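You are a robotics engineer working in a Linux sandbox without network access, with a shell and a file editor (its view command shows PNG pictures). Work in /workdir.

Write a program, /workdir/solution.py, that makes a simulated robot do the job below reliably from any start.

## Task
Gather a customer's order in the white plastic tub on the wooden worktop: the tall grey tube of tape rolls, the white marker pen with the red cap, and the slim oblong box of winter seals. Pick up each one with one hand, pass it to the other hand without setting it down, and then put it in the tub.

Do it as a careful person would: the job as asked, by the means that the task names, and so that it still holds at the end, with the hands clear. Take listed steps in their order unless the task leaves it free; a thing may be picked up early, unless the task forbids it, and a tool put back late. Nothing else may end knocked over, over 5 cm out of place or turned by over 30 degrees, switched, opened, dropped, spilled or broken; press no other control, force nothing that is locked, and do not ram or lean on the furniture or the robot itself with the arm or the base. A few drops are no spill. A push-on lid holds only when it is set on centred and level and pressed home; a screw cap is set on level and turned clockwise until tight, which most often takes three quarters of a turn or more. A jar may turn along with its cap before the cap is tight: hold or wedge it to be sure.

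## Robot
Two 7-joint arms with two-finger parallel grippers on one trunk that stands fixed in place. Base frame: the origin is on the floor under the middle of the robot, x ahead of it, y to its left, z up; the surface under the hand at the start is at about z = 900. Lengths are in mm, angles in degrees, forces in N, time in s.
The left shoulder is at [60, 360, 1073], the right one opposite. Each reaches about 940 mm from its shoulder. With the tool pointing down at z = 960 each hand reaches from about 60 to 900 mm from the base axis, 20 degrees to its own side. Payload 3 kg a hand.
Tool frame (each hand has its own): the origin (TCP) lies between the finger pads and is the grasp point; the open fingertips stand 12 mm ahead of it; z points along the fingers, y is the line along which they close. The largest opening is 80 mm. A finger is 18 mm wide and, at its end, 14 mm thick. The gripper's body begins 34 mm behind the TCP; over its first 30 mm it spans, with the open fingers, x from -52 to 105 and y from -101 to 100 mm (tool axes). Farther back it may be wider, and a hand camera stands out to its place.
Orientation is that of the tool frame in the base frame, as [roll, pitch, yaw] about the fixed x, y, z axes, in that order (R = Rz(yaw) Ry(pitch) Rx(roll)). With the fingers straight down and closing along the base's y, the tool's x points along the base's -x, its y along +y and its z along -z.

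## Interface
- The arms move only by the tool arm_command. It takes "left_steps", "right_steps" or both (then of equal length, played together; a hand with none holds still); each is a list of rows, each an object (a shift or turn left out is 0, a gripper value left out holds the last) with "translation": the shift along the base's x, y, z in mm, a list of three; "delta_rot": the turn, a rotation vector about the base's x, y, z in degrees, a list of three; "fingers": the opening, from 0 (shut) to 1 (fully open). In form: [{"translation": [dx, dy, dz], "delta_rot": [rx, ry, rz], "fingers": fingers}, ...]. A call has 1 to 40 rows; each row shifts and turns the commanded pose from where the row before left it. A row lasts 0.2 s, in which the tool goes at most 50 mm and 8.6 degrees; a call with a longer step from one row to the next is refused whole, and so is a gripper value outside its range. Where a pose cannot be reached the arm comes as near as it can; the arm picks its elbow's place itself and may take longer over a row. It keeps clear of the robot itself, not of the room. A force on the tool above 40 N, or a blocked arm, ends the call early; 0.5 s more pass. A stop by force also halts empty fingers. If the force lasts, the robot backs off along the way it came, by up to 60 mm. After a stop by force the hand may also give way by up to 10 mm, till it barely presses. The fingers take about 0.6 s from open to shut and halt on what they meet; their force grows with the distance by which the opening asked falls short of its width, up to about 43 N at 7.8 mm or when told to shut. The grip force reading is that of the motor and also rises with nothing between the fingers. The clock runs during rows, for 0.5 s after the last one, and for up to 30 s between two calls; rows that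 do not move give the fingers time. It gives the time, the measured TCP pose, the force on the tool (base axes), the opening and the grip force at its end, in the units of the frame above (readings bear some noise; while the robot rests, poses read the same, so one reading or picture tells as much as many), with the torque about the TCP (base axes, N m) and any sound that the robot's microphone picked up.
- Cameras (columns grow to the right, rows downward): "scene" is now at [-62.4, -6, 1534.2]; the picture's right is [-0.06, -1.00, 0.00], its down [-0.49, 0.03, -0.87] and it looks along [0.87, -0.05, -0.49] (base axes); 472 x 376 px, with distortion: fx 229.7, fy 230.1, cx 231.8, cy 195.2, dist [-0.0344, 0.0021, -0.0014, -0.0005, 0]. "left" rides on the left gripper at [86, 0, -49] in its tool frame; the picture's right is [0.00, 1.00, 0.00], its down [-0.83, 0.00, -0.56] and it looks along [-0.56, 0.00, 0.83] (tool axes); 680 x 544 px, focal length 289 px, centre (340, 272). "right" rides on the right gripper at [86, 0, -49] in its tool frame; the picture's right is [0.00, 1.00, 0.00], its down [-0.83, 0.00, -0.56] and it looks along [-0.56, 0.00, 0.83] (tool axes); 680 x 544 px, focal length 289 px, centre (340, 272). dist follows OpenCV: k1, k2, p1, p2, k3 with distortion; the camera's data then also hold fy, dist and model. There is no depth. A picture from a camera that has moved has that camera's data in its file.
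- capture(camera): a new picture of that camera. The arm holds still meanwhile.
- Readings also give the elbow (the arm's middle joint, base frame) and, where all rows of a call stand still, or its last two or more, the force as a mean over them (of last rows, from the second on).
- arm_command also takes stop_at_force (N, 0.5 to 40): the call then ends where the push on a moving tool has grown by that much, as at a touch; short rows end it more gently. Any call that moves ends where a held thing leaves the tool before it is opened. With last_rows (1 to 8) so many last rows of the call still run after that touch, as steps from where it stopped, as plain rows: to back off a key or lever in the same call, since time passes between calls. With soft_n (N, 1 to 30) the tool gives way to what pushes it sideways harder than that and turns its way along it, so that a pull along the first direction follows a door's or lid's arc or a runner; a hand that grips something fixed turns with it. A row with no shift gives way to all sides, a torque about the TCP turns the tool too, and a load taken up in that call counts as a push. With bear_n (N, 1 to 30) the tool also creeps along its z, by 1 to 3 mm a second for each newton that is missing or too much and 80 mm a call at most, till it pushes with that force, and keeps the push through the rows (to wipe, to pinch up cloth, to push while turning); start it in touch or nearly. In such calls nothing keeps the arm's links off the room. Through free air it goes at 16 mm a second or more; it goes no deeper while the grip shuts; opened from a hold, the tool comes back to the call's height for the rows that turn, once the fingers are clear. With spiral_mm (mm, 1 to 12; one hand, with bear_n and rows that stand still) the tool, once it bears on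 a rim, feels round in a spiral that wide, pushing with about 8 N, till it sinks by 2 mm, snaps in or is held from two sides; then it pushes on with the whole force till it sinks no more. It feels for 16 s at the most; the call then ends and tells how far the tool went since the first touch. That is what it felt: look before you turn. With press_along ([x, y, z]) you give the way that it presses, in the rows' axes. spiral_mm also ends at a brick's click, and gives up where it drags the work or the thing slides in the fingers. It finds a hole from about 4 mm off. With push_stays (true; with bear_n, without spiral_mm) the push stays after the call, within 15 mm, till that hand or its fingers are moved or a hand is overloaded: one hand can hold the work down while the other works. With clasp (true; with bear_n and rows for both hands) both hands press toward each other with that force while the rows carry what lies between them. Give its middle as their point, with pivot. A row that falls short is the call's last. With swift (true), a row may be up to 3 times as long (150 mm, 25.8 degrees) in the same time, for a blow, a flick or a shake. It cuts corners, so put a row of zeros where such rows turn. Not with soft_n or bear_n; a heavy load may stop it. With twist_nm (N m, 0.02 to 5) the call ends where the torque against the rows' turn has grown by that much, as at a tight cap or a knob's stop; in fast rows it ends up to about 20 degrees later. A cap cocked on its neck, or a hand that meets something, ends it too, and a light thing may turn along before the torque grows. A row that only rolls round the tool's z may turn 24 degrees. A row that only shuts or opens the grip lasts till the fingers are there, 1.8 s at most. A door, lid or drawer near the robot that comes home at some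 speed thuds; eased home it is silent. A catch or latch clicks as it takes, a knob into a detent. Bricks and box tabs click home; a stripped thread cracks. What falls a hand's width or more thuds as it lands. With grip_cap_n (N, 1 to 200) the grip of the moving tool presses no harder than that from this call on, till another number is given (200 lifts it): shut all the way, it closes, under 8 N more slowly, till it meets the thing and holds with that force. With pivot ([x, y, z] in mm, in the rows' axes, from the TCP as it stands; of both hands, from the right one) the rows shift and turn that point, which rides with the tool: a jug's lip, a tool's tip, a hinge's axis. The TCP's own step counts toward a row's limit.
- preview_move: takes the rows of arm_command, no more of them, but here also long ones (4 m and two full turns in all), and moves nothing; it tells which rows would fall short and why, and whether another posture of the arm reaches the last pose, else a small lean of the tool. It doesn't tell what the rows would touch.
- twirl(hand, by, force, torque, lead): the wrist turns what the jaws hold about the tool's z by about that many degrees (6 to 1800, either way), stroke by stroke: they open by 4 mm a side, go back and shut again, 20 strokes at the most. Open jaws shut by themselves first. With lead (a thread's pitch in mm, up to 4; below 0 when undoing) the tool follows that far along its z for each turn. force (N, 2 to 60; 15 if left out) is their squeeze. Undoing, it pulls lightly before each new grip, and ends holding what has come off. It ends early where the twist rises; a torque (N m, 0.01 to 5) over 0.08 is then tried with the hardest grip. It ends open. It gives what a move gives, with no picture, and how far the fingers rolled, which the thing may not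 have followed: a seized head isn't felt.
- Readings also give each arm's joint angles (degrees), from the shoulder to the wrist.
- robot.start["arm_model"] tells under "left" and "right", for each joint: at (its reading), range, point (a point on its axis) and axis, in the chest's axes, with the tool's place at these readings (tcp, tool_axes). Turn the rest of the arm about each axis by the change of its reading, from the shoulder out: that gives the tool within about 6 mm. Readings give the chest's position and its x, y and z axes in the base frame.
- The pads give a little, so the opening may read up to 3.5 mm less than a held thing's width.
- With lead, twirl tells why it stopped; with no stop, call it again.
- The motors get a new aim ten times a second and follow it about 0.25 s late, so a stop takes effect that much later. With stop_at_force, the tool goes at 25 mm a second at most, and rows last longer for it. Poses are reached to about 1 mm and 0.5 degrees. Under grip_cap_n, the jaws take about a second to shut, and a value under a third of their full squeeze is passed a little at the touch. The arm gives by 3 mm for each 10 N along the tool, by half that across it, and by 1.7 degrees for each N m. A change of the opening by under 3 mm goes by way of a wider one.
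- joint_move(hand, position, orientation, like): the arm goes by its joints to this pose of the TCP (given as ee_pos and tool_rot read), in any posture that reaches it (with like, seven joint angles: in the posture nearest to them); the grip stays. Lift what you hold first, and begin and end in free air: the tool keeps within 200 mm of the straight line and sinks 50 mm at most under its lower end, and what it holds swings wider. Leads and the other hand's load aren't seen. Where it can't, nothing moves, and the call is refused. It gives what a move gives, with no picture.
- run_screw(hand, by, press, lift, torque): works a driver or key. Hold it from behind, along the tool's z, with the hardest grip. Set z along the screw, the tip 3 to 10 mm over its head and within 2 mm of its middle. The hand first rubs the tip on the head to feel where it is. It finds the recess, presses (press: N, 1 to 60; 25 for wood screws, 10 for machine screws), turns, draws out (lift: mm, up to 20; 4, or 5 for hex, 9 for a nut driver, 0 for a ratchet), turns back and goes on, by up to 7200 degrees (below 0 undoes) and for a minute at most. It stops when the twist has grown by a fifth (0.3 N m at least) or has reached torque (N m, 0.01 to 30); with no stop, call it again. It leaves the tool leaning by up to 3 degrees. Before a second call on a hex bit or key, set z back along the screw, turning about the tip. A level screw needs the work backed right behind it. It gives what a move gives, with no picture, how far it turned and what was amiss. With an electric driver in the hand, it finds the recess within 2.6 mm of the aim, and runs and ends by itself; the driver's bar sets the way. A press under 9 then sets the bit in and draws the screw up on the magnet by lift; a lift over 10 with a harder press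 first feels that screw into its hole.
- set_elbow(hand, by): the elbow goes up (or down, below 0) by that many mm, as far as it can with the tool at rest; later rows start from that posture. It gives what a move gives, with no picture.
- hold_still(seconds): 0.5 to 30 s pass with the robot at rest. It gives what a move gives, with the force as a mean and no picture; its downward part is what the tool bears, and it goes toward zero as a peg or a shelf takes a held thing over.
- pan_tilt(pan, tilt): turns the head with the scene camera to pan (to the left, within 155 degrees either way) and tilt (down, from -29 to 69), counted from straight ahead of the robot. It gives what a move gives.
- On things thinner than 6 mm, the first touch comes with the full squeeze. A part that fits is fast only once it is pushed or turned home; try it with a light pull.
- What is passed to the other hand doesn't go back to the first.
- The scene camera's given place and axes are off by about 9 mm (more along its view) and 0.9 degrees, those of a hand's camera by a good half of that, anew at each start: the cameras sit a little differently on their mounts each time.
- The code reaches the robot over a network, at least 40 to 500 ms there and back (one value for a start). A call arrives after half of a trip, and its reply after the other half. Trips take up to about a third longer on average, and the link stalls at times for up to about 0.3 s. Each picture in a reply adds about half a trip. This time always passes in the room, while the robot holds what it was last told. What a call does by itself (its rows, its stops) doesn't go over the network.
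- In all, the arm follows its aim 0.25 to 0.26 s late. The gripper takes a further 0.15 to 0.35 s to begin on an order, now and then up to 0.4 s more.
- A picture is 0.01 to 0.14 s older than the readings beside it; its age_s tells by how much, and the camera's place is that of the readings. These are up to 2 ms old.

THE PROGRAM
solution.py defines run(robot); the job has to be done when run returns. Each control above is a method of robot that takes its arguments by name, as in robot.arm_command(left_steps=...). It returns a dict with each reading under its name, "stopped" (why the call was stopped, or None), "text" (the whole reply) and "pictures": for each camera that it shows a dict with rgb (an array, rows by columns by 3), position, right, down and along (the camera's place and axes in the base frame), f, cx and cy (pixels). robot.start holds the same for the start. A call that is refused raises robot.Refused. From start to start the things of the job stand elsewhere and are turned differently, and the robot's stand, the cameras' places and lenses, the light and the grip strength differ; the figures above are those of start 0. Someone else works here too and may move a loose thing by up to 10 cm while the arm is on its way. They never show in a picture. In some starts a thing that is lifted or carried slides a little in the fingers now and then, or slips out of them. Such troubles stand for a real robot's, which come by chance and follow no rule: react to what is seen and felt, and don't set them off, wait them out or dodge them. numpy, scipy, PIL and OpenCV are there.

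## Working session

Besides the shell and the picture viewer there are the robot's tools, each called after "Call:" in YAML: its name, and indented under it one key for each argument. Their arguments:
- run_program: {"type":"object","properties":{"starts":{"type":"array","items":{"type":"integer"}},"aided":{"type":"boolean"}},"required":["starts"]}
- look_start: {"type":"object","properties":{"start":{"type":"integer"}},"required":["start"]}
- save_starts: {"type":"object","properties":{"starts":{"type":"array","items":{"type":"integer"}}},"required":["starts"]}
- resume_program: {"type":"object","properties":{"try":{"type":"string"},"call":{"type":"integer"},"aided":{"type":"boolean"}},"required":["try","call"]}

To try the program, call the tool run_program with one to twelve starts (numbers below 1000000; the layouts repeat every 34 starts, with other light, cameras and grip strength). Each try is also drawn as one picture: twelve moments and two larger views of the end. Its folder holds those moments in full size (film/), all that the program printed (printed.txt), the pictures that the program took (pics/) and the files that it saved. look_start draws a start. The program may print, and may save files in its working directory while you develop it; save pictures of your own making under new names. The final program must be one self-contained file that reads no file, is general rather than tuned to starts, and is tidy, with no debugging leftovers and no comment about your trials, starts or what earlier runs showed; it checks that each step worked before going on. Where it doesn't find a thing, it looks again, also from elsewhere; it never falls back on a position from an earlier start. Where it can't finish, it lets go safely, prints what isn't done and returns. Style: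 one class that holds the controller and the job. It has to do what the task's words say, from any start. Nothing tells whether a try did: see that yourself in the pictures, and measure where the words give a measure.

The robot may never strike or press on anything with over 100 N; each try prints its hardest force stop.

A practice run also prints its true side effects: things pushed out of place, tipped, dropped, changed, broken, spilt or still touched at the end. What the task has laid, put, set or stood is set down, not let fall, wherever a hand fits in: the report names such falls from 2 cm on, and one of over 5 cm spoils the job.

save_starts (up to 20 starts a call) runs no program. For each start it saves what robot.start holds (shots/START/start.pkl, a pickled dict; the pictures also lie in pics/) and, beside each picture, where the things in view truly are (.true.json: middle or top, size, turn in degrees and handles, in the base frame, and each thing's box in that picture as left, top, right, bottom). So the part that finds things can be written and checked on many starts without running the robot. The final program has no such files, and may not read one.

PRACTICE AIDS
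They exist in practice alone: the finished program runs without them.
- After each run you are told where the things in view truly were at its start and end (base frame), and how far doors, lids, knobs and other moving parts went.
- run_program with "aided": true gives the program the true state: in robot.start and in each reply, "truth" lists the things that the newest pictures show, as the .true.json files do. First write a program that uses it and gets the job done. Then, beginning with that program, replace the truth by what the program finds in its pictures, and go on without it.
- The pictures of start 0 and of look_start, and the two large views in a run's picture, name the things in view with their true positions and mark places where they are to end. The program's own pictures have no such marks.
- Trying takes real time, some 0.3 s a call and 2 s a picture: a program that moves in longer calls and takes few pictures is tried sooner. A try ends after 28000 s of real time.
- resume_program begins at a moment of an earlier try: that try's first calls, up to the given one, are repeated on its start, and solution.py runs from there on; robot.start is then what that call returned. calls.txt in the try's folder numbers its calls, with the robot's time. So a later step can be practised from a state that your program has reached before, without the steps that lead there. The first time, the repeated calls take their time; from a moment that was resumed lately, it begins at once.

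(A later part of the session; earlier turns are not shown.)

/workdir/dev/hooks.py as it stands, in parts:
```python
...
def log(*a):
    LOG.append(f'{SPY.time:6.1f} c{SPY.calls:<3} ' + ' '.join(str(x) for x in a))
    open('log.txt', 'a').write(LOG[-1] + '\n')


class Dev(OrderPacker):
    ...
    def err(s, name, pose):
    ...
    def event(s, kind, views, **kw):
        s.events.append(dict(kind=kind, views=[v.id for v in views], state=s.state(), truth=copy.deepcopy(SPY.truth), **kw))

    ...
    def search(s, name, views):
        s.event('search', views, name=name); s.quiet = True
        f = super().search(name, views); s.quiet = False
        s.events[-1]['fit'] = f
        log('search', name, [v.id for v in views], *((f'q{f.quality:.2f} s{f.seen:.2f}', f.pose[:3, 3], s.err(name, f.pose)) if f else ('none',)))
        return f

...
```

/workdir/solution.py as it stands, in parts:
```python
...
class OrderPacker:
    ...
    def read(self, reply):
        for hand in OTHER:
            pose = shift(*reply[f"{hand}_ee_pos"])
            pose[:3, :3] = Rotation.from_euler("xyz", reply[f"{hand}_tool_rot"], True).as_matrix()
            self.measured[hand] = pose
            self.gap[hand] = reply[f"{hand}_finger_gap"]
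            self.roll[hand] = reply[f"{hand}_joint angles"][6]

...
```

```bash
cd /workdir && tail -n 15 src/3_see.py && sed -n 1,115p src/4_plan.py
```

```text
        """Measures how the carried thing sits in the jaws, where it can have slid and turned."""
        held = self.held

        def poses_of(p):
            x, y, z, roll, pitch, yaw = p.T
            return (self.measured[held.hand] @ shift(x, y, z) @ turn("y", pitch) @ turn("x", roll)
                    @ turn("z", yaw) @ held.pose)

        fit = self.fit(held.name, views, poses_of, (4, 1, 4, 0.7, 4, 0.7), stiffness=0.006)
        if fit.quality < 0.5:
            wide = self.fit(held.name, views, poses_of, (14, 1, 14, 0.7, 22, 0.7), count=2500, stiffness=0.006)
            fit = wide if wide.quality > fit.quality + 0.08 else fit
        if fit.quality > 0.25:
            held.pose = inverse(self.measured[held.hand]) @ fit.pose
        return fit.quality > 0.25
    # ------------------------------------------------------------ planning

    def carried(self):
        return self.measured[self.held.hand] @ self.held.pose

    def room(self, points, ignore=None):
        """Distance from points to the wall, the tub and the things at rest."""
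        result = self.worktop[1][0] - points[..., 0]
        low = points[..., 2] < RIM + 160
        near, nearest = points[low], result[low]
        for name, pose in self.places.items():
            if name == "tub":
                nearest = np.minimum(nearest, tub_distance(pose, near))
            elif name != ignore:
                nearest = np.minimum(nearest, distance(SHAPES[name], transform(inverse(pose), near)))
        result[low] = nearest
        return result

    def arm_room(self, hand, tools, gap, ignore=None, leeway=1.0):
        """Least clearance of a hand and its arm, and the arm's posture.

        The fingers may come down to the worktop, and their clearance counts `leeway` times.
        """
        arm, local = posture(hand, tools), hand_points(gap)
        points, fingers = transform(tools, local), local[:, 2] > -33.0
        room = self.room(points, ignore)
        room = np.where(fingers, leeway * room, np.minimum(room, points[..., 2] - TOP))
        links = np.minimum(self.room(arm.balls, ignore), arm.balls[..., 2] - TOP) - arm.radii
        return np.minimum(room.min(axis=-1), links.min(axis=-1)), arm

    def apart(self, hand, tools, gap, others, other_gap):
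        """Least distance between the hands, and that between the links of the arms."""
        between = inverse(others) @ tools
        hands = hand_distance(hand_parts(other_gap), transform(between, hand_points(gap))).min(axis=-1)
        arm, other = posture(hand, tools), posture(OTHER[hand], others)
        spans = np.linalg.norm(arm.balls[..., None, :] - other.balls[..., None, :, :], axis=-1)
        links = (spans - arm.radii[:, None] - other.radii).min(axis=(-1, -2))
        for balls, pose in ((arm.balls, others), (other.balls, tools)):
            to_hand = hand_distance(hand_parts(FULL_GAP), transform(inverse(pose), balls)) - arm.radii
            links = np.minimum(links, to_hand.min(axis=-1))
        return hands, links

    def bad_landing(self, points, avoid_tub=True):
        """Cost of the places where a thing would land if it slipped out at these points."""
        cost = ramp(points[..., 0] - self.worktop[0][0], 190, 60) + (points[..., 2] - TOP) / 120
        if avoid_tub:
            from_tub = np.linalg.norm(points[..., :2] - self.places["tub"][:2, 3], axis=-1)
            cost = cost + 2 * np.minimum(ramp(from_tub, 230, 150), 2)
        return cost

    def plan_grasp(self, name, hand):
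        """Chooses how a hand takes a thing off the worktop, near one end of it.

        Where the arm cannot reach otherwise, the hand comes askew and the jaws turn the thing.
        """
        thing, solid = self.places[name], SHAPES[name]
        points = surface(solid, 9.0)
        top = transform(thing, points)[:, 2].max()
        upright = abs(thing[2, 2]) > 0.7
        across = thing[:3, 1] if upright else unit(np.cross(thing[:3, 2], UP))
        width = np.ptp(transform(thing, points) @ across)
        gap = min(width + 40, FULL_GAP)
        on_edge = name == "box" and width < 30
        base = shift(*thing[:3, 3]) @ turn("z", np.degrees(np.arctan2(across[0], -across[1])))
        any_side = upright and name == "tube"
        reach = 0.0 if upright else 30.0 if name == "tube" else solid.half[2] - 26
        tips = hand_points(gap)[hand_points(gap)[:, 2] > 0]

        def grasps(p):
            heading, along, depth, pitch, roll, skew = p.T
            heading = heading if any_side else 180 * np.round(heading / 180)
            square = base @ turn("z", heading) @ turn("x", 180) @ shift(along * reach)
            tools = square @ turn("z", skew) @ turn("y", pitch) @ turn("x", roll)
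            lowest = (transform(tools, tips)[..., 2] - tools[:, 2, 3:]).min(axis=1)
            square[:, 2, 3] = tools[:, 2, 3] = np.maximum(top - depth, TOP + 2 - lowest)
            return tools, inverse(square @ turn("y", pitch)) @ thing

        def ease(p):
            _, along, depth, pitch, roll, skew = p.T
            tools, _ = grasps(p)
            arm = posture(hand, tools)
            askew = np.hypot(roll, skew)
            overlap = top - tools[:, 2, 3] - 12 * tools[:, 2, 2]
            lean = 0.0 if upright else -12 * np.sign(along)
            cost = (arm.strain + arm.roll_strain + 0.3 * ramp(np.abs(arm.roll), 0, 150)
                    + ramp(np.abs(pitch - lean), 0, 30) + 10 * ramp(np.abs(pitch), 55, 60)
                    + 2 * ramp(askew, 0, 30 if on_edge else 12) + 10 * ramp(askew, 42, 46)
                    + 2 * ramp(overlap, min(top - TOP - 3, 32), min(top - TOP - 6.5, 20))
                    + ramp(depth, 22, 24))
            if not upright:
                cost += 2 * ramp(np.abs(along), 0.95, 0.5) + 2 * ramp(np.abs(along), 1.0, 1.3)
            return cost

        def cost(p):
            tools, _ = grasps(p)
            way = tools[:, None] @ shift(z=np.array([0.0, -25.0, -HOVER]))
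            room, arm = self.arm_room(hand, way, gap, ignore=name)
            local = transform(inverse(way[:, :2]) @ thing, points)
            parts = hand_parts(gap)
            jaws = hand_distance(parts[:4], local).min(axis=(1, 2))
            palm = hand_distance(parts[4:], local[:, 0]).min(axis=1)
            return (ease(p) + arm.strain[:, 2] + arm.roll_strain[:, 2] + tight(room.min(axis=1), 22, 6)
                    + tight(jaws, min((gap - width) / 2 - 2, 10), 3) + tight(palm, 8, 3))

        guesses = self.rng.uniform((-180, -1.2, 10, -55, -42, -30), (180, 1.2, 22, 55, 42, 30), (9000, 6))
        guesses[::2, 4:] *= self.rng.uniform(0, 0.4, (4500, 1))
        best, least = minimise(cost, promising(ease, guesses, 700), self.rng, rounds=6, count=120)
        tools, holds = grasps(best[None])
        return SimpleNamespace(tool=tools[0], hold=holds[0], gap=gap, width=width, cost=least)

    def put_cost(self, name, hand, things, holds, easing):
        """Cost of setting a thing down in the tub at these poses, and the tool's ways down to them.

        On the way down the thing leans towards the hand by up to `easing` more, to spare the reach.
        """
```

```bash
cd /workdir && cat src/5_move.py src/6_job.py
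```

```text
    # ------------------------------------------------------------ moving

    def rows(self, hand, poses, step, angle=7.5):
        """Rows of arm_command along poses, and the pose at which each ends."""
        rows, ends, now = [], [], self.tool[hand]
        for pose, following in zip(poses, list(poses[1:]) + [None]):
            if following is not None and close(now, following, step, angle):
                continue
            offset, rotvec = (pose - now)[:3, 3], rotvec_between(now, pose)
            count = int(max(np.linalg.norm(offset) / step, np.linalg.norm(rotvec) / angle)) + 1
            for k in range(1, count + 1):
                rows.append({"translation": (offset / count).tolist(), "delta_rot": (rotvec / count).tolist()})
                ends.append(moved(turned(now, spin(rotvec * k / count)), offset * k / count))
            now = pose
        return rows, ends

    def command(self, hand, rows, end, **options):
        """Runs rows; tells whether they ran to their end. Raises if the carried thing is gone."""
        reply = self.robot.arm_command(**{f"{hand}_steps": rows}, **options)
        stopped = reply["stopped"]
        if stopped and self.held and "left the tool" in stopped:
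            reply = self.robot.hold_still(seconds=0.5)
        self.read(reply)
        arrived = close(self.measured[hand], end, 5.0, 2.0) and not stopped
        self.tool[hand] = end if arrived else self.measured[hand]
        if self.held and self.gap[self.held.hand] < 8:
            name, self.held = self.held.name, None
            raise RuntimeError(f"the {name} slipped out")
        return not stopped

    def follow(self, hand, poses, step=40.0, gap=None, **options):
        """Moves along poses; tells whether nothing stopped the hand."""
        rows, ends = self.rows(hand, poses, step)
        if gap is not None:
            rows[0]["fingers"] = gap / FULL_GAP
        for k in range(0, len(rows), 40):
            if not self.command(hand, rows[k:k + 40], ends[k:k + 40][-1], **options):
                return False
        return True

    def feel(self, hand, poses, step=5.0):
        """Moves slowly along poses, and stops at a touch."""
        return self.follow(hand, poses, step, stop_at_force=4.0)

    def set_gap(self, hand, gap):
        self.command(hand, [{"fingers": min(gap / FULL_GAP, 1.0)}], self.tool[hand])

    def reachable(self, hand, poses):
        rows, _ = self.rows(hand, poses, 150.0, 16.0)
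        return "fall short" not in self.robot.preview_move(**{f"{hand}_steps": rows[:40]})["text"]

    def travel(self, hand, goal, gap=None):
        """Goes to a pose through free air; empty jaws open to `gap` on the way."""
        gap, step = (None, 32.0) if self.carries(hand) else (gap, 48.0)
        for _ in range(3):
            if close(self.measured[hand], goal, 4.0, 2.0):
                break
            path = self.plan_path(hand, goal, max(gap or 0.0, self.gap[hand]))
            if self.reachable(hand, path):
                self.follow(hand, path, step, gap)
            self.raise_elbow(hand)
        if not close(self.measured[hand], goal, 8.0, 4.0):
            raise RuntimeError(f"the {hand} hand cannot get where it should")
        if gap is not None and abs(gap - self.gap[hand]) > 3:
            self.set_gap(hand, gap)

    def raise_elbow(self, hand):
        """Brings an elbow that has swung aside back to the top, where the plans expect it."""
        astray = posture(hand, self.measured[hand]).balls[0] - self.elbow[hand]
        if np.linalg.norm(astray) > 70 and astray[2] > 8:
            self.read(self.robot.set_elbow(hand=hand, by=float(astray[2])))

    def unwind(self, hand):
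        """High up in free air, undoes a twist of the upper arm against the shoulder."""
        third, fourth = self.joints[hand][2:4]
        if abs(third) > 45 and not self.carries(hand):
            pose = self.measured[hand]
            self.read(self.robot.joint_move(
                hand=hand, position=pose[:3, 3].tolist(),
                orientation=Rotation.from_matrix(pose[:3, :3]).as_euler("xyz", True).tolist(),
                like=[0.0, 5.0, 0.0, fourth, 0.0, 90.0, float(posture(hand, pose).roll)]))
            self.tool[hand] = self.measured[hand]

    def touch_down(self, hand, goal):
        """Lowers the carried thing the last bit to a goal until it bears on what is under it."""
        self.feel(hand, [moved(goal, -8 * UP)], 2.0)
        for _ in range(4):
            self.command(hand, [{"translation": [0, 0, -0.7]}] + 3 * [{"translation": [0, 0, 0]}],
                         moved(self.tool[hand], -0.7 * UP))
            if self.force[hand][2] > 1.5:
                break

    def let_go(self, hand):
        """Opens the jaws and draws them off the thing."""
        self.held = None
        self.set_gap(hand, self.gap[hand] + RELEASE)
        clear = moved(self.tool[hand], 40 * unit(UP - self.tool[hand][:3, 2]))
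        self.follow(hand, [clear], 8.0)
        self.follow(hand, [moved(clear, 50 * unit(UP - 0.5 * clear[:3, 2]))], 25.0)

    def side_pose(self, hand, x, y, z, heading=0.0):
        """A pose with the fingers down, given for the left hand and mirrored for the right."""
        return shift(x, SIDE[hand] * y, z) @ turn("z", SIDE[hand] * heading) @ turn("y", 180)

    def park(self, hand):
        self.travel(hand, self.side_pose(hand, 610, 520, TOP + 350), FULL_GAP)
        self.unwind(hand)

    def spread_hands(self, *spot):
        """Takes each hand to its own side, first the one that reaches farther across."""
        for hand in sorted(OTHER, key=lambda hand: SIDE[hand] * self.measured[hand][1, 3]):
            self.travel(hand, self.side_pose(hand, *spot), FULL_GAP)

    def watch_tub(self, hand, way):
        """Puts the free hand where it sees into the tub and is clear of the other's way."""
        x, y = self.places["tub"][0, 3], SIDE[hand] * self.places["tub"][1, 3]
        for aside in (270, 330, 390):
            ahead = min(x - 60, 660)
            pose = self.side_pose(hand, ahead, y + aside, TOP + 350, np.degrees(np.arctan2(-aside, x - ahead)))
            if min(np.min(room) for room in self.apart(OTHER[hand], way, FULL_GAP, pose, FULL_GAP)) > 50:
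                return self.travel(hand, pose, FULL_GAP)

    # ------------------------------------------------------------ the job

    def prepare(self):
        """Sets up the cameras and finds the worktop."""
        views = []
        for hand in OTHER:
            picture = self.robot.start["pictures"][hand]
            self.calibrate(hand, picture)
            views.append(self.view_of(hand, picture))
        self.measure_worktop(views)

    def survey(self, wanted):
        """Looks over the worktop from one place after another until the wanted things are found."""
        for spot in VIEWPOINTS:
            self.spread_hands(*spot)
            views = [self.look(hand) for hand in OTHER]
            self.recheck(views)
            for name in ("tub",) + ORDER:
                if name in self.places and name not in self.packed or self.held and self.held.name == name:
                    continue
                fit = self.search(name, views)
                if fit:
                    self.places[name] = fit.pose
                    self.packed.discard(name)
            if all(name in self.places for name in wanted):
                return
        if "tub" not in self.places:
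            raise RuntimeError("the tub is not seen")
        self.look_into_tub([name for name in wanted if name not in self.places])

    def look_into_tub(self, names):
        """Looks whether things that are not on the worktop have landed in the tub."""
        hand, views = "left" if self.places["tub"][1, 3] > 0 else "right", []
        self.park(OTHER[hand])
        for side in (-1, 1):
            self.travel(hand, self.plan_view(hand, side), FULL_GAP)
            views.append(self.look(hand))
        for name in names:
            fit = self.search_tub(name, views)
            if fit:
                self.places[name] = fit.pose
                self.packed.add(name)

    def choose_hands(self, name):
        """Plans a grasp with one hand and the putting down with the other; gives the giver and both."""
        options = []
        first = "right" if self.places[name][1, 3] < self.places["tub"][1, 3] else "left"
        for giver in [self.givers[name]] if name in self.givers else [first, OTHER[first]]:
            grasp, put = self.plan_grasp(name, giver), self.plan_put(name, OTHER[giver])
            options.append((grasp.cost + put.cost, giver, grasp, put))
            if options[-1][0] < 8:
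                break
        _, giver, grasp, put = min(options, key=lambda option: option[0])
        if max(grasp.cost, put.cost) > INFEASIBLE:
            raise RuntimeError(f"the {name} cannot be taken and put in the tub from where it is")
        return giver, grasp, put

    def pick(self, name):
        hand, grasp, put = self.choose_hands(name)
        self.park(OTHER[hand])
        for _ in range(3):
            self.travel(hand, grasp.tool @ shift(z=-HOVER), grasp.gap)
            before = dict(self.places)
            self.recheck([self.look(hand)])
            if self.places.keys() != before.keys():
                raise RuntimeError("something has been moved")
            if all(close(before[key], self.places[key], 8.0, 6.0) for key in before):
                break
            grasp = self.plan_grasp(name, hand)
        tool = self.places[name] @ inverse(before[name]) @ grasp.tool
        self.follow(hand, [tool @ shift(z=-55.0)], 20.0)
        self.feel(hand, [tool])
        if not close(self.measured[hand], tool, 5.0, 3.0):
            self.follow(hand, [tool @ shift(z=-HOVER)], 20.0)
            raise RuntimeError(f"the way to the {name} is not free")
        self.set_gap(hand, 0.0)
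        if abs(self.gap[hand] - grasp.width) > 7:
            self.set_gap(hand, grasp.gap)
            self.follow(hand, [tool @ shift(z=-HOVER)], 20.0)
            raise RuntimeError(f"the {name} is not in the jaws")
        del self.places[name]
        self.held = SimpleNamespace(name=name, hand=hand, pose=grasp.hold, passed=False, put=put)
        self.follow(hand, [moved(self.tool[hand], 35 * unit(2 * UP - tool[:3, 2]))], 12.0)
        self.measure_hold([self.look(hand)])

    def hand_over(self):
        held = self.held
        giver, taker = held.hand, OTHER[held.hand]
        width = 2 * SHAPES[held.name].half[1]
        gap = min(width + 34, FULL_GAP)
        meeting = self.plan_pass(held.put.hold, gap)
        if meeting.cost > INFEASIBLE:
            raise RuntimeError(f"the hands have no room to pass the {held.name}")
        self.travel(giver, meeting.giver)
        self.travel(taker, meeting.taker @ shift(z=-HOVER), gap)
        try:
            for _ in range(4):
                if not self.measure_hold([self.look(hand) for hand in OTHER]):
                    raise RuntimeError(f"the {held.name} is not made out in the jaws")
                goal = self.carried() @ meeting.grip
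                if close(self.measured[taker], goal, 4.0, 5.0):
                    break
                if self.apart(taker, goal, gap, self.measured[giver], self.gap[giver] + RELEASE)[0] < 4 \
                        or not close(meeting.taker, goal, 30.0, 15.0):
                    raise RuntimeError(f"the {held.name} has shifted in the jaws")
                behind = (inverse(goal) @ self.tool[taker])[2, 3]
                if behind < -45:
                    self.follow(taker, [goal @ shift(z=-45.0)], 15.0)
                if not self.feel(taker, [goal]):
                    raise RuntimeError(f"the way to the {held.name} is not free")
            self.set_gap(taker, 0.0)
            if abs(self.gap[taker] - width) > 7:
                self.set_gap(taker, gap)
                raise RuntimeError(f"the {taker} hand has missed the {held.name}")
        except RuntimeError:
            self.follow(taker, [self.tool[taker] @ shift(z=-40.0)], 15.0)
            raise
        held.pose = inverse(self.measured[taker]) @ self.carried()
        held.hand, held.passed = taker, True
        self.givers[held.name] = giver
        self.set_gap(giver, self.gap[giver] + RELEASE)
        self.follow(giver, [self.tool[giver] @ shift(z=-HOVER)], 18.0)

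    def put(self):
        held = self.held
        name, hand = held.name, held.hand
        self.park(OTHER[hand])
        for attempt in range(4):
            if "tub" not in self.places:
                self.survey(["tub"])
                self.park(OTHER[hand])
            plan = held.put = self.plan_put(name, hand, held.pose, held.put)
            if plan.cost > INFEASIBLE:
                raise RuntimeError(f"the {name} does not go into the tub as it is held")
            if attempt and close(self.tool[hand], plan.way[0], 25.0, 12.0):
                break
            self.travel(hand, plan.way[0])
            self.watch_tub(OTHER[hand], plan.way)
            views = [self.look(each) for each in OTHER]
            self.measure_hold(views)
            self.recheck(views)
        else:
            raise RuntimeError(f"the {name} does not come to rest over the tub")
        self.travel(hand, plan.way[0])
        final = plan.way[-1]
        self.feel(hand, list(plan.way[1:-1]) + [moved(final, 10 * UP)])
        if self.measured[hand][2, 3] - final[2, 3] > 25:
            self.blocked.append(final[:2, 3])
            self.follow(hand, [pose for pose in plan.way[::-1] if pose[2, 3] > self.measured[hand][2, 3] - 5], 12.0)
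            raise RuntimeError(f"the way into the tub is not free for the {name}")
        self.touch_down(hand, final)
        self.places[name], self.blocked = self.carried(), []
        self.packed.add(name)
        self.let_go(hand)
        fit = self.search_tub(name, [self.look(each) for each in OTHER], self.places[name])
        if fit:
            self.places[name] = fit.pose

    def set_aside(self):
        """Sets the carried thing down on the worktop."""
        hand = self.held.hand
        self.park(OTHER[hand])
        goal = self.plan_aside()
        self.travel(hand, moved(goal, 50 * UP))
        self.feel(hand, [moved(goal, 10 * UP)])
        self.touch_down(hand, goal)
        self.places[self.held.name] = self.carried()
        self.let_go(hand)

    def pack(self, name):
        """Takes one thing through its steps, and tries again or starts over where one goes wrong."""
        stuck = 0
        for attempt in range(8):
            try:
                if self.held and (stuck > 2 or self.held.name != name):
                    self.set_aside()
                if not self.held:
                    if attempt or name not in self.places or "tub" not in self.places:
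                        self.survey(["tub", name])
                    if name not in self.places or name in self.packed:
                        return
                    self.pick(name)
                if not self.held.passed:
                    self.hand_over()
                self.put()
                return
            except (RuntimeError, self.robot.Refused) as trouble:
                print(f"Setback with the {name}: {trouble}.")
                stuck = stuck + 1 if self.held else 0

    def do_job(self):
        self.prepare()
        for _ in range(3):
            for name in ORDER:
                if name not in self.packed:
                    self.pack(name)
            if self.held:
                self.set_aside()
            self.survey(["tub"])
            if len(self.packed) == len(ORDER):
                break
        print("Packed:", self.packed)


def run(robot):
    OrderPacker(robot).do_job()
```

```bash
cd /workdir && cat dev/hooks.py dev/build.py dev/fake.py dev/replay.py dev/t23.py
```

```text
# ================= development hooks =================
import pickle, copy, time, traceback
np.set_printoptions(suppress=True, precision=1, linewidth=200)
NM = {'tape tube': 'tube', 'white tub': 'tub', 'marker pen': 'pen', 'half-size winter seal box': 'box'}


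class Spy:
    def __init__(s, robot):
        s.r, s.Refused, s.start, s.time, s.truth, s.npic, s.last = robot, robot.Refused, robot.start, 0, {}, 0, robot.start
        s.note(robot.start); s.calls = 0; s.joints = []

    def note(s, r):
        s.time = r.get('time', s.time)
        s.seen = {NM[t['name']]: t for t in r.get('truth') or [] if t['name'] in NM}
        s.truth.update(s.seen)

    def __getattr__(s, k):
        def f(**kw):
            r = getattr(s.r, k)(**kw); s.calls += 1
            if k == 'capture':
                s.note(r); s.npic += 1
            elif k == 'preview_move':
                if 'fall short' in r['text']: log('PREVIEW', r['text'][:400])
            else:
                s.time = r.get('time', s.time); s.last = r
                for h in OTHER:
                    if h + '_steps' in kw or kw.get('hand') == h:
                        s.joints.append((h, r[h + '_ee_pos'], r[h + '_tool_rot'], r[h + '_joint angles'], r[h + '_elbow']))
                if r['stopped']: log('STOP', r['stopped'][:110], [r[h + '_ft_force'] for h in OTHER if h + '_steps' in kw])
            return r
        return f


LOG = []
def log(*a):
    LOG.append(f'{SPY.time:6.1f} c{SPY.calls:<3} ' + ' '.join(str(x) for x in a))
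    open('log.txt', 'a').write(LOG[-1] + '\n')


class Dev(OrderPacker):
    shots = []

    def err(s, name, pose):
        t = SPY.truth.get(name)
        if not t: return ''
        d = pose[:3, 3] - t['centre']
        if name == 'tub': d[2] = 0; e = (np.degrees(np.arctan2(pose[1, 0], pose[0, 0])) - t['yaw'] + 45) % 90 - 45
        elif name == 'tube': e = np.degrees(np.arccos(abs(pose[2, 2]))) - min(t['tilt'], 180 - t['tilt'])
        else: e = (np.degrees(np.arctan2(pose[1, 2], pose[0, 2])) - t['yaw'] + 90) % 180 - 90
        return f'err {d} {e:.0f}' + (' BIG' if np.linalg.norm(d) > 7 else '')

    def view_of(s, hand, picture):
        v = super().view_of(hand, picture)
        v.id = len(s.shots)
        s.shots.append(dict(hand=hand, picture={k: (cv2.imencode('.png', x)[1] if k == 'rgb' else x) for k, x in picture.items()}, truth=copy.deepcopy(SPY.truth),
                            state=s.state()))
        return v

    def state(s):
        return copy.deepcopy({k: x for k, x in s.__dict__.items() if k not in ('robot', 'rng', 'events')})

    def event(s, kind, views, **kw):
        s.events.append(dict(kind=kind, views=[v.id for v in views], state=s.state(), truth=copy.deepcopy(SPY.truth), **kw))

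    def calibrate(s, hand, picture):
        ok = super().calibrate(hand, picture)
        if not ok: log('CALIBRATION FAILED', hand)
        return ok

    def search(s, name, views):
        s.event('search', views, name=name); s.quiet = True
        f = super().search(name, views); s.quiet = False
        s.events[-1]['fit'] = f
        log('search', name, [v.id for v in views], *((f'q{f.quality:.2f} s{f.seen:.2f}', f.pose[:3, 3], s.err(name, f.pose)) if f else ('none',)))
        return f

    def search_tub(s, name, views, *a):
        s.event('search_tub', views, name=name, args=a); s.quiet = True
        f = super().search_tub(name, views, *a); s.quiet = False
        s.events[-1]['fit'] = f
        t = SPY.truth.get(name, {})
        log('in tub', name, [v.id for v in views], f'q{f.quality:.2f} s{f.seen:.2f}', f.pose[:3, 3], s.err(name, f.pose), t.get('tilt'), t.get('foot_top_z'))
        return f

    def recheck(s, views):
        s.event('recheck', views); return super().recheck(views)

    def measure_hold(s, views):
        s.event('hold', views); b = s.held.pose
        r = super().measure_hold(views)
        s.events[-1]['pose'] = s.carried()
        d = s.held.pose @ inverse(b)
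        log('hold', r, 'change', d[:3, 3], rotvec_between(np.eye(4), d))
        return r

    quiet = False
    def fit(s, name, views, *a, **k):
        f = super().fit(name, views, *a, **k)
        if not s.quiet: log('  fit', name, [v.id for v in views], f'q{f.quality:.2f} s{f.seen:.2f}', s.err(name, f.pose))
        return f

    def plan_grasp(s, name, hand):
        g = super().plan_grasp(name, hand)
        log('plan_grasp', name, hand, f'{g.cost:.1f}', g.tool[:3, 3], 'z', g.tool[:3, 2] * 100); return g

    def plan_put(s, name, hand, *a, **k):
        g = super().plan_put(name, hand, *a, **k)
        log('plan_put', name, hand, f'{g.cost:.1f}', g.choice); return g

    def plan_pass(s, *a):
        g = super().plan_pass(*a)
        log('plan_pass', f'{g.cost:.1f}', g.giver[:3, 3], g.giver[:3, 2] * 100, g.taker[:3, 3], g.taker[:3, 2] * 100); return g

    def set_gap(s, hand, gap):
        try: super().set_gap(hand, gap)
        finally: log('gap', hand, f'{gap:.0f} ->', s.gap[hand], 'F', SPY.last[hand + '_ft_force'], 'at', s.measured[hand][:3, 3])


def staged(k):
    def f(s, *a, **kw):
        log('==', k, *[x for x in a if isinstance(x, (str, tuple))])
        try: return getattr(OrderPacker, k)(s, *a, **kw)
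        except Exception as e:
            log('!!', k, repr(e)); raise
    return f
for k in ('survey', 'pick', 'hand_over', 'put', 'set_aside', 'unwind'):
    if hasattr(OrderPacker, k): setattr(Dev, k, staged(k))


def run(robot):
    global SPY
    SPY = Spy(robot); Dev.shots = []
    P = Dev(SPY); P.events = []
    try:
        P.do_job()
    except Exception:
        print(traceback.format_exc()[-900:]); log(traceback.format_exc())
    finally:
        pickle.dump(dict(shots=Dev.shots, events=P.events, joints=SPY.joints), open('dump.pkl', 'wb'))
        print('time', SPY.time, 'pics', SPY.npic, 'calls', SPY.calls, 'cpu', round(time.process_time()))
import glob,sys
src=''.join(open(f).read() for f in sorted(glob.glob('/workdir/src/*.py')))
open('/workdir/dev/prog.py','w').write(src)
if len(sys.argv)>1:
    if sys.argv[1]=='dev': src+=open('/workdir/dev/hooks.py').read()
    open('/workdir/solution.py','w').write(src)
"""kinematic stand-in: tests the planners on all layouts"""
import os,sys,pickle,json,time,types
sys.path.insert(0,'/workdir/dev')
from prog import *
from t_start import NM
def truth(i):
    th={}
    for c in ['scene','left','right']:
        for t in json.load(open(f'/workdir/shots/{i}/pics/000_{c}.true.json'))['things']:
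            n=NM[t['name']]; th[n]=resting(RESTS[n][0],*t['centre'][:2],t['yaw'])
    return th
def tilt(T): return np.degrees(np.arccos(-T[2,2]))
class K(OrderPacker):
    def jump(s,h,T,gap=None):
        s.measured[h]=s.tool[h]=T; s.joints[h]=[0]*6+[posture(h,T).roll]
        if gap is not None: s.gap[h]=gap
    def travel(s,h,goal,gap=None):
        p=s.plan_path(h,goal,max(gap or 0,s.gap[h]))
        assert np.abs(p[-1]-goal).max()<1e-3,(p[-1],goal)
        s.worst=max(s.worst,posture(h,np.array(p)).strain.max()); s.jump(h,goal,gap)
if __name__=='__main__':
  for i in map(int,sys.argv[1:]) if len(sys.argv)>1 else range(34):
    P=K(types.SimpleNamespace(start=pickle.load(open(f'/workdir/shots/{i}/start.pkl','rb'))))
    f=550 if i in(4,8,13,31,33) else 500
    P.worktop=(np.array([f,-650]),np.array([f+595,850])); P.places=truth(i); P.worst=0
    P.park('left');P.park('right')
    for n in ORDER:
        t0=time.time(); g,t='right','left'; line=f'{i} {n:4}'; P.worst=0
        try:
            put=P.plan_put(n,t); t1=time.time()
            d=put.hold[:3,2]; line+=f' put {put.cost:4.1f} b{np.degrees(np.arctan2(d[0],d[2])):3.0f} tt{tilt(put.way[-1]):3.0f} th{tilt(put.thing):3.0f} e{put.choice[7]:3.0f} r{np.hypot(*put.choice[:2]):3.0f} d{put.choice[6]:3.0f}'
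            if os.environ.get('PUT'):
                P.places[n]=put.thing if n=='pen' else lowered(turned(put.thing,spin(swing(put.thing[:3,2],-UP))),SHAPES[n],FLOOR); print(line,end=' | ' if n!='box' else '\n',flush=True); continue
            G=P.plan_grasp(n,g); t2=time.time()
            line+=f' | gr {G.cost:4.1f} t{tilt(G.tool):3.0f} sk{np.linalg.norm(rotvec_between(G.tool@G.hold,P.places[n])):3.0f}'
            P.park(t); P.travel(g,G.tool@shift(z=-HOVER),G.gap); P.jump(g,moved(G.tool,35*unit(2*UP-G.tool[:3,2])),G.width)
            del P.places[n]; P.held=SimpleNamespace(name=n,hand=g,pose=G.hold,passed=False); t3=time.time()
            gap=80 if n=='tube' else 50
            H=P.plan_pass(put.hold,gap); t4=time.time()
            line+=f' | pass {H.cost:4.1f} {(H.giver@P.held.pose)[:3,3].astype(int)} t{tilt(H.giver):3.0f},{tilt(H.taker):3.0f}'
            P.travel(g,H.giver); P.travel(t,H.taker@shift(z=-HOVER),gap); P.jump(t,H.taker,2*SHAPES[n].half[1])
            P.held=SimpleNamespace(name=n,hand=t,pose=put.hold,passed=True); P.jump(g,H.giver@shift(z=-HOVER),G.width+24)
            P.park(g); P.travel(t,put.way[0]); P.watch_tub(g,put.way); P.held=None; P.places[n]=put.thing
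            if n!='pen': P.places[n]=lowered(turned(put.thing,spin(swing(put.thing[:3,2],-UP))),SHAPES[n],FLOOR)
            P.jump(t,moved(put.way[-1],70*unit(UP-put.way[-1][:3,2])),50); P.park(t)
            line+=f' w{P.worst:.0f} {t1-t0:.1f} {t2-t1:.1f} {t4-t3:.1f} {time.time()-t0:.0f}s'
        except Exception as e:
            line+=' FAIL '+repr(e)[:150]; print(line); 
            if not isinstance(e,RuntimeError): raise
            break
        print(line,flush=True)
import sys,pickle,types,copy,glob
sys.path.insert(0,'/workdir/dev')
from prog import *
np.set_printoptions(suppress=True,precision=1,linewidth=200)
def load(run):
    run=glob.glob(f'/workdir/runs/*{run}*')[-1] if '/' not in run else run
    return pickle.load(open(run+'/dump.pkl','rb'))
def packer(state):
    P=OrderPacker.__new__(OrderPacker); P.__dict__.update(copy.deepcopy(state)); P.rng=np.random.default_rng(0); return P
def view(D,i):
    s=D['shots'][i]; P=packer(s['state']); pic=dict(s['picture']); pic['rgb']=cv2.imdecode(pic['rgb'],1)
    v=P.view_of(s['hand'],pic); v.rgb=pic['rgb']; return v
def draw(img,v,name,pose,col):
    u,w,d=project(v,transform(pose,corners_of(SHAPES[name])))
    if (d>5).all(): cv2.polylines(img,[cv2.convexHull(np.c_[u,w].astype(np.int32))],True,col,1)
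def sheet(imgs,path,cols=2,scale=1):
    imgs=list(imgs)
    while len(imgs)%cols: imgs.append(np.zeros_like(imgs[0]))
    im=np.vstack([np.hstack(imgs[k:k+cols]) for k in range(0,len(imgs),cols)])
    cv2.imwrite(path,cv2.resize(im,None,fx=scale,fy=scale,interpolation=cv2.INTER_AREA)[...,::-1])
if __name__=='__main__':
    D=load(sys.argv[1]); out=[]
    for i in map(int,sys.argv[2:]):
        v=view(D,i); img=v.rgb.copy(); st=D['shots'][i]['state']
        for n,p in st['places'].items(): draw(img,v,n,p,(0,200,255))
        for e in D['events']:
            if i in e['views']:
                if e.get('fit'): draw(img,v,e['name'],e['fit'].pose,(0,255,0))
                if 'pose' in e: draw(img,v,e['state']['held'].name,e['pose'],(255,0,255))
        cv2.putText(img,str(i),(5,20),0,0.7,(255,255,0),2); out.append(img)
    n=len(out); sheet(out,'/workdir/pics/replay.png',cols=2 if n<5 else 3,scale=1 if n<5 else 0.7)
from fake import *
i=23
P=K(types.SimpleNamespace(start=pickle.load(open(f'/workdir/shots/{i}/start.pkl','rb'))))
P.worktop=(np.array([500,-650]),np.array([1095,850])); P.places=truth(i)
def show(n,h,put):
    a=posture(h,put.way)
    print(n,h,f'{put.cost:.1f}',put.choice,'tt',int(tilt(put.way[-1])),'strain',a.strain,'room',P.arm_room(h,put.way,42,n,1.8)[0],'tcp',put.way[-1][:3,3])
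for k in range(3):
  for n,h in (('box','left'),('tube','left'),('pen','left'),('pen','right')):
    show(n,h,P.plan_put(n,h))
for n in ORDER:
    for h in OTHER: print(n,h,round(P.plan_grasp(n,h).cost,1))
```

```bash
cd /workdir && python3 - <<'E'
s=open('dev/hooks.py').read()
s=s.replace('''    def search(s, name, views):
        s.event('search', views, name=name); s.quiet = True
        f = super().search(name, views); s.quiet = False''','''    def search(s, name, views, around=None):
        s.event('search', views, name=name, around=around); s.quiet = True
        f = super().search(name, views, around); s.quiet = False''')
s=s.replace("log('search', name,","log('search' if around is None else '  near', name,")
s=s.replace('''log('in tub', name, [v.id for v in views], f'q{f.quality:.2f} s{f.seen:.2f}', f.pose[:3, 3], s.err(name, f.pose), t.get('tilt'), t.get('foot_top_z'))''',
'''log('in tub', name, [v.id for v in views], *((f'q{f.quality:.2f} s{f.seen:.2f}', f.pose[:3, 3], s.err(name, f.pose)) if f else ('none',)), t.get('tilt'), t.get('foot_top_z'))''')
s=s.replace("'set_aside', 'unwind')","'set_aside', 'look_into_tub', 'touch_down')")
s=s.replace("                if r['stopped']:","                if k in ('set_elbow', 'joint_move'): log(k, kw.get('hand'), kw.get('by'), r[kw['hand'] + '_joint angles'])\n                if r['stopped']:")
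open('dev/hooks.py','w').write(s)
E
python3 dev/build.py dev && python3 -c "import ast;ast.parse(open('solution.py').read())"
```

```text
(no output)
```

Call:
run_program:
  starts: [16,50,22,17]
  aided: true

```text
start 16: the program ran to its end; ended at 316 s after 161 calls; force stops 0; side effects: none; picture: runs/008_start16/film.png
truly, at the start (base frame, mm): tape tube middle [618.0, -293.0, 989.0], turned 139.0 degrees; white tub middle [607.0, 290.0, 955.0], turned 70.0 degrees; marker pen middle [692.0, 4.0, 909.0], turned 168.0 degrees; half-size winter seal box middle [680.0, -145.0, 930.0], turned -170.0 degrees
truly, at the end (base frame, mm): tape tube middle [660.0, 302.0, 993.0], turned -135.0 degrees; white tub middle [606.0, 290.0, 955.0], turned 70.0 degrees; marker pen middle [515.0, 259.0, 971.0], turned -4.0 degrees; half-size winter seal box middle [574.0, 279.0, 966.0], turned 156.0 degrees
truly, parts that move: top drawer slides from 0 (shut) to 475 (open) mm: 0 at the start, 0 to 0 on the way, 0 at the end; second drawer slides from 0 (shut) to 475 (open) mm: 0 at the start, 0 to 0 on the way, 0 at the end
Setback with the tube: the tube slipped out.
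Packed: {'tube', 'pen', 'box'}
time 315.2 pics 40 calls 161 cpu 84

start 50: the program ran to its end; ended at 299 s after 155 calls; force stops 0; side effects: none; picture: runs/008_start50/film.png
truly, at the start (base frame, mm): tape tube middle [618.0, -293.0, 989.0], turned 139.0 degrees; white tub middle [607.0, 290.0, 955.0], turned 70.0 degrees; marker pen middle [692.0, 4.0, 909.0], turned 168.0 degrees; half-size winter seal box middle [680.0, -145.0, 930.0], turned -170.0 degrees
truly, at the end (base frame, mm): tape tube middle [665.0, 314.0, 993.0], turned -158.0 degrees; white tub middle [604.0, 289.0, 955.0], turned 69.0 degrees; marker pen middle [517.0, 247.0, 971.0], turned 24.0 degrees; half-size winter seal box middle [561.0, 277.0, 966.0], turned 35.0 degrees
truly, parts that move: top drawer slides from 0 (shut) to 475 (open) mm: 0 at the start, 0 to 0 on the way, 0 at the end; second drawer slides from 0 (shut) to 475 (open) mm: 0 at the start, 0 to 0 on the way, 0 at the end
Packed: {'tube', 'pen', 'box'}
time 297.9 pics 36 calls 155 cpu 70

start 22: the program ran to its end; ended at 351 s after 155 calls; force stops 1, the hardest at 40 N; side effects: none; picture: runs/008_start22/film.png
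truly, at the start (base frame, mm): tape tube middle [543.0, -197.0, 989.0], turned -50.0 degrees; white tub middle [922.0, 229.0, 955.0], turned 104.0 degrees; marker pen middle [618.0, 121.0, 909.0], turned -131.0 degrees; half-size winter seal box middle [703.0, -201.0, 930.0], turned -76.0 degrees
truly, at the end (base frame, mm): tape tube middle [918.0, 213.0, 993.0], turned 62.0 degrees; white tub middle [922.0, 229.0, 955.0], turned 104.0 degrees; marker pen middle [834.0, 274.0, 970.0], turned -15.0 degrees; half-size winter seal box middle [905.0, 272.0, 966.0], turned -7.0 degrees
truly, parts that move: top drawer slides from 0 (shut) to 475 (open) mm: 0 at the start, 0 to 0 on the way, 0 at the end; right stock cupboard door turns from 0 (shut) to 108 (open) degrees: 0 at the start, 0 to 0 on the way, 0 at the end; second drawer slides from 0 (shut) to 475 (open) mm: 0 at the start, 0 to 0 on the way, 0 at the end
Setback with the pen: the pen is not in the jaws.
Packed: {'tube', 'box', 'pen'}
time 349.2 pics 39 calls 155 cpu 80

start 17: the program ran to its end; ended at 337 s after 167 calls; force stops 0; side effects: none; picture: runs/008_start17/film.png
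truly, at the start (base frame, mm): tape tube middle [628.0, -193.0, 989.0], turned 99.0 degrees; white tub middle [614.0, 329.0, 955.0], turned -126.0 degrees; marker pen middle [745.0, -30.0, 909.0], turned -114.0 degrees; half-size winter seal box middle [959.0, -218.0, 930.0], turned -71.0 degrees
truly, at the end (base frame, mm): tape tube middle [675.0, 339.0, 993.0], turned 107.0 degrees; white tub middle [614.0, 329.0, 955.0], turned -126.0 degrees; marker pen middle [517.0, 320.0, 969.0], turned -15.0 degrees; half-size winter seal box middle [607.0, 281.0, 966.0], turned -22.0 degrees
truly, parts that move: top drawer slides from 0 (shut) to 475 (open) mm: 0 at the start, 0 to 0 on the way, 0 at the end; second drawer slides from 0 (shut) to 475 (open) mm: 0 at the start, 0 to 0 on the way, 0 at the end
Packed: {'pen', 'box', 'tube'}
time 336.0 pics 37 calls 167 cpu 74
```

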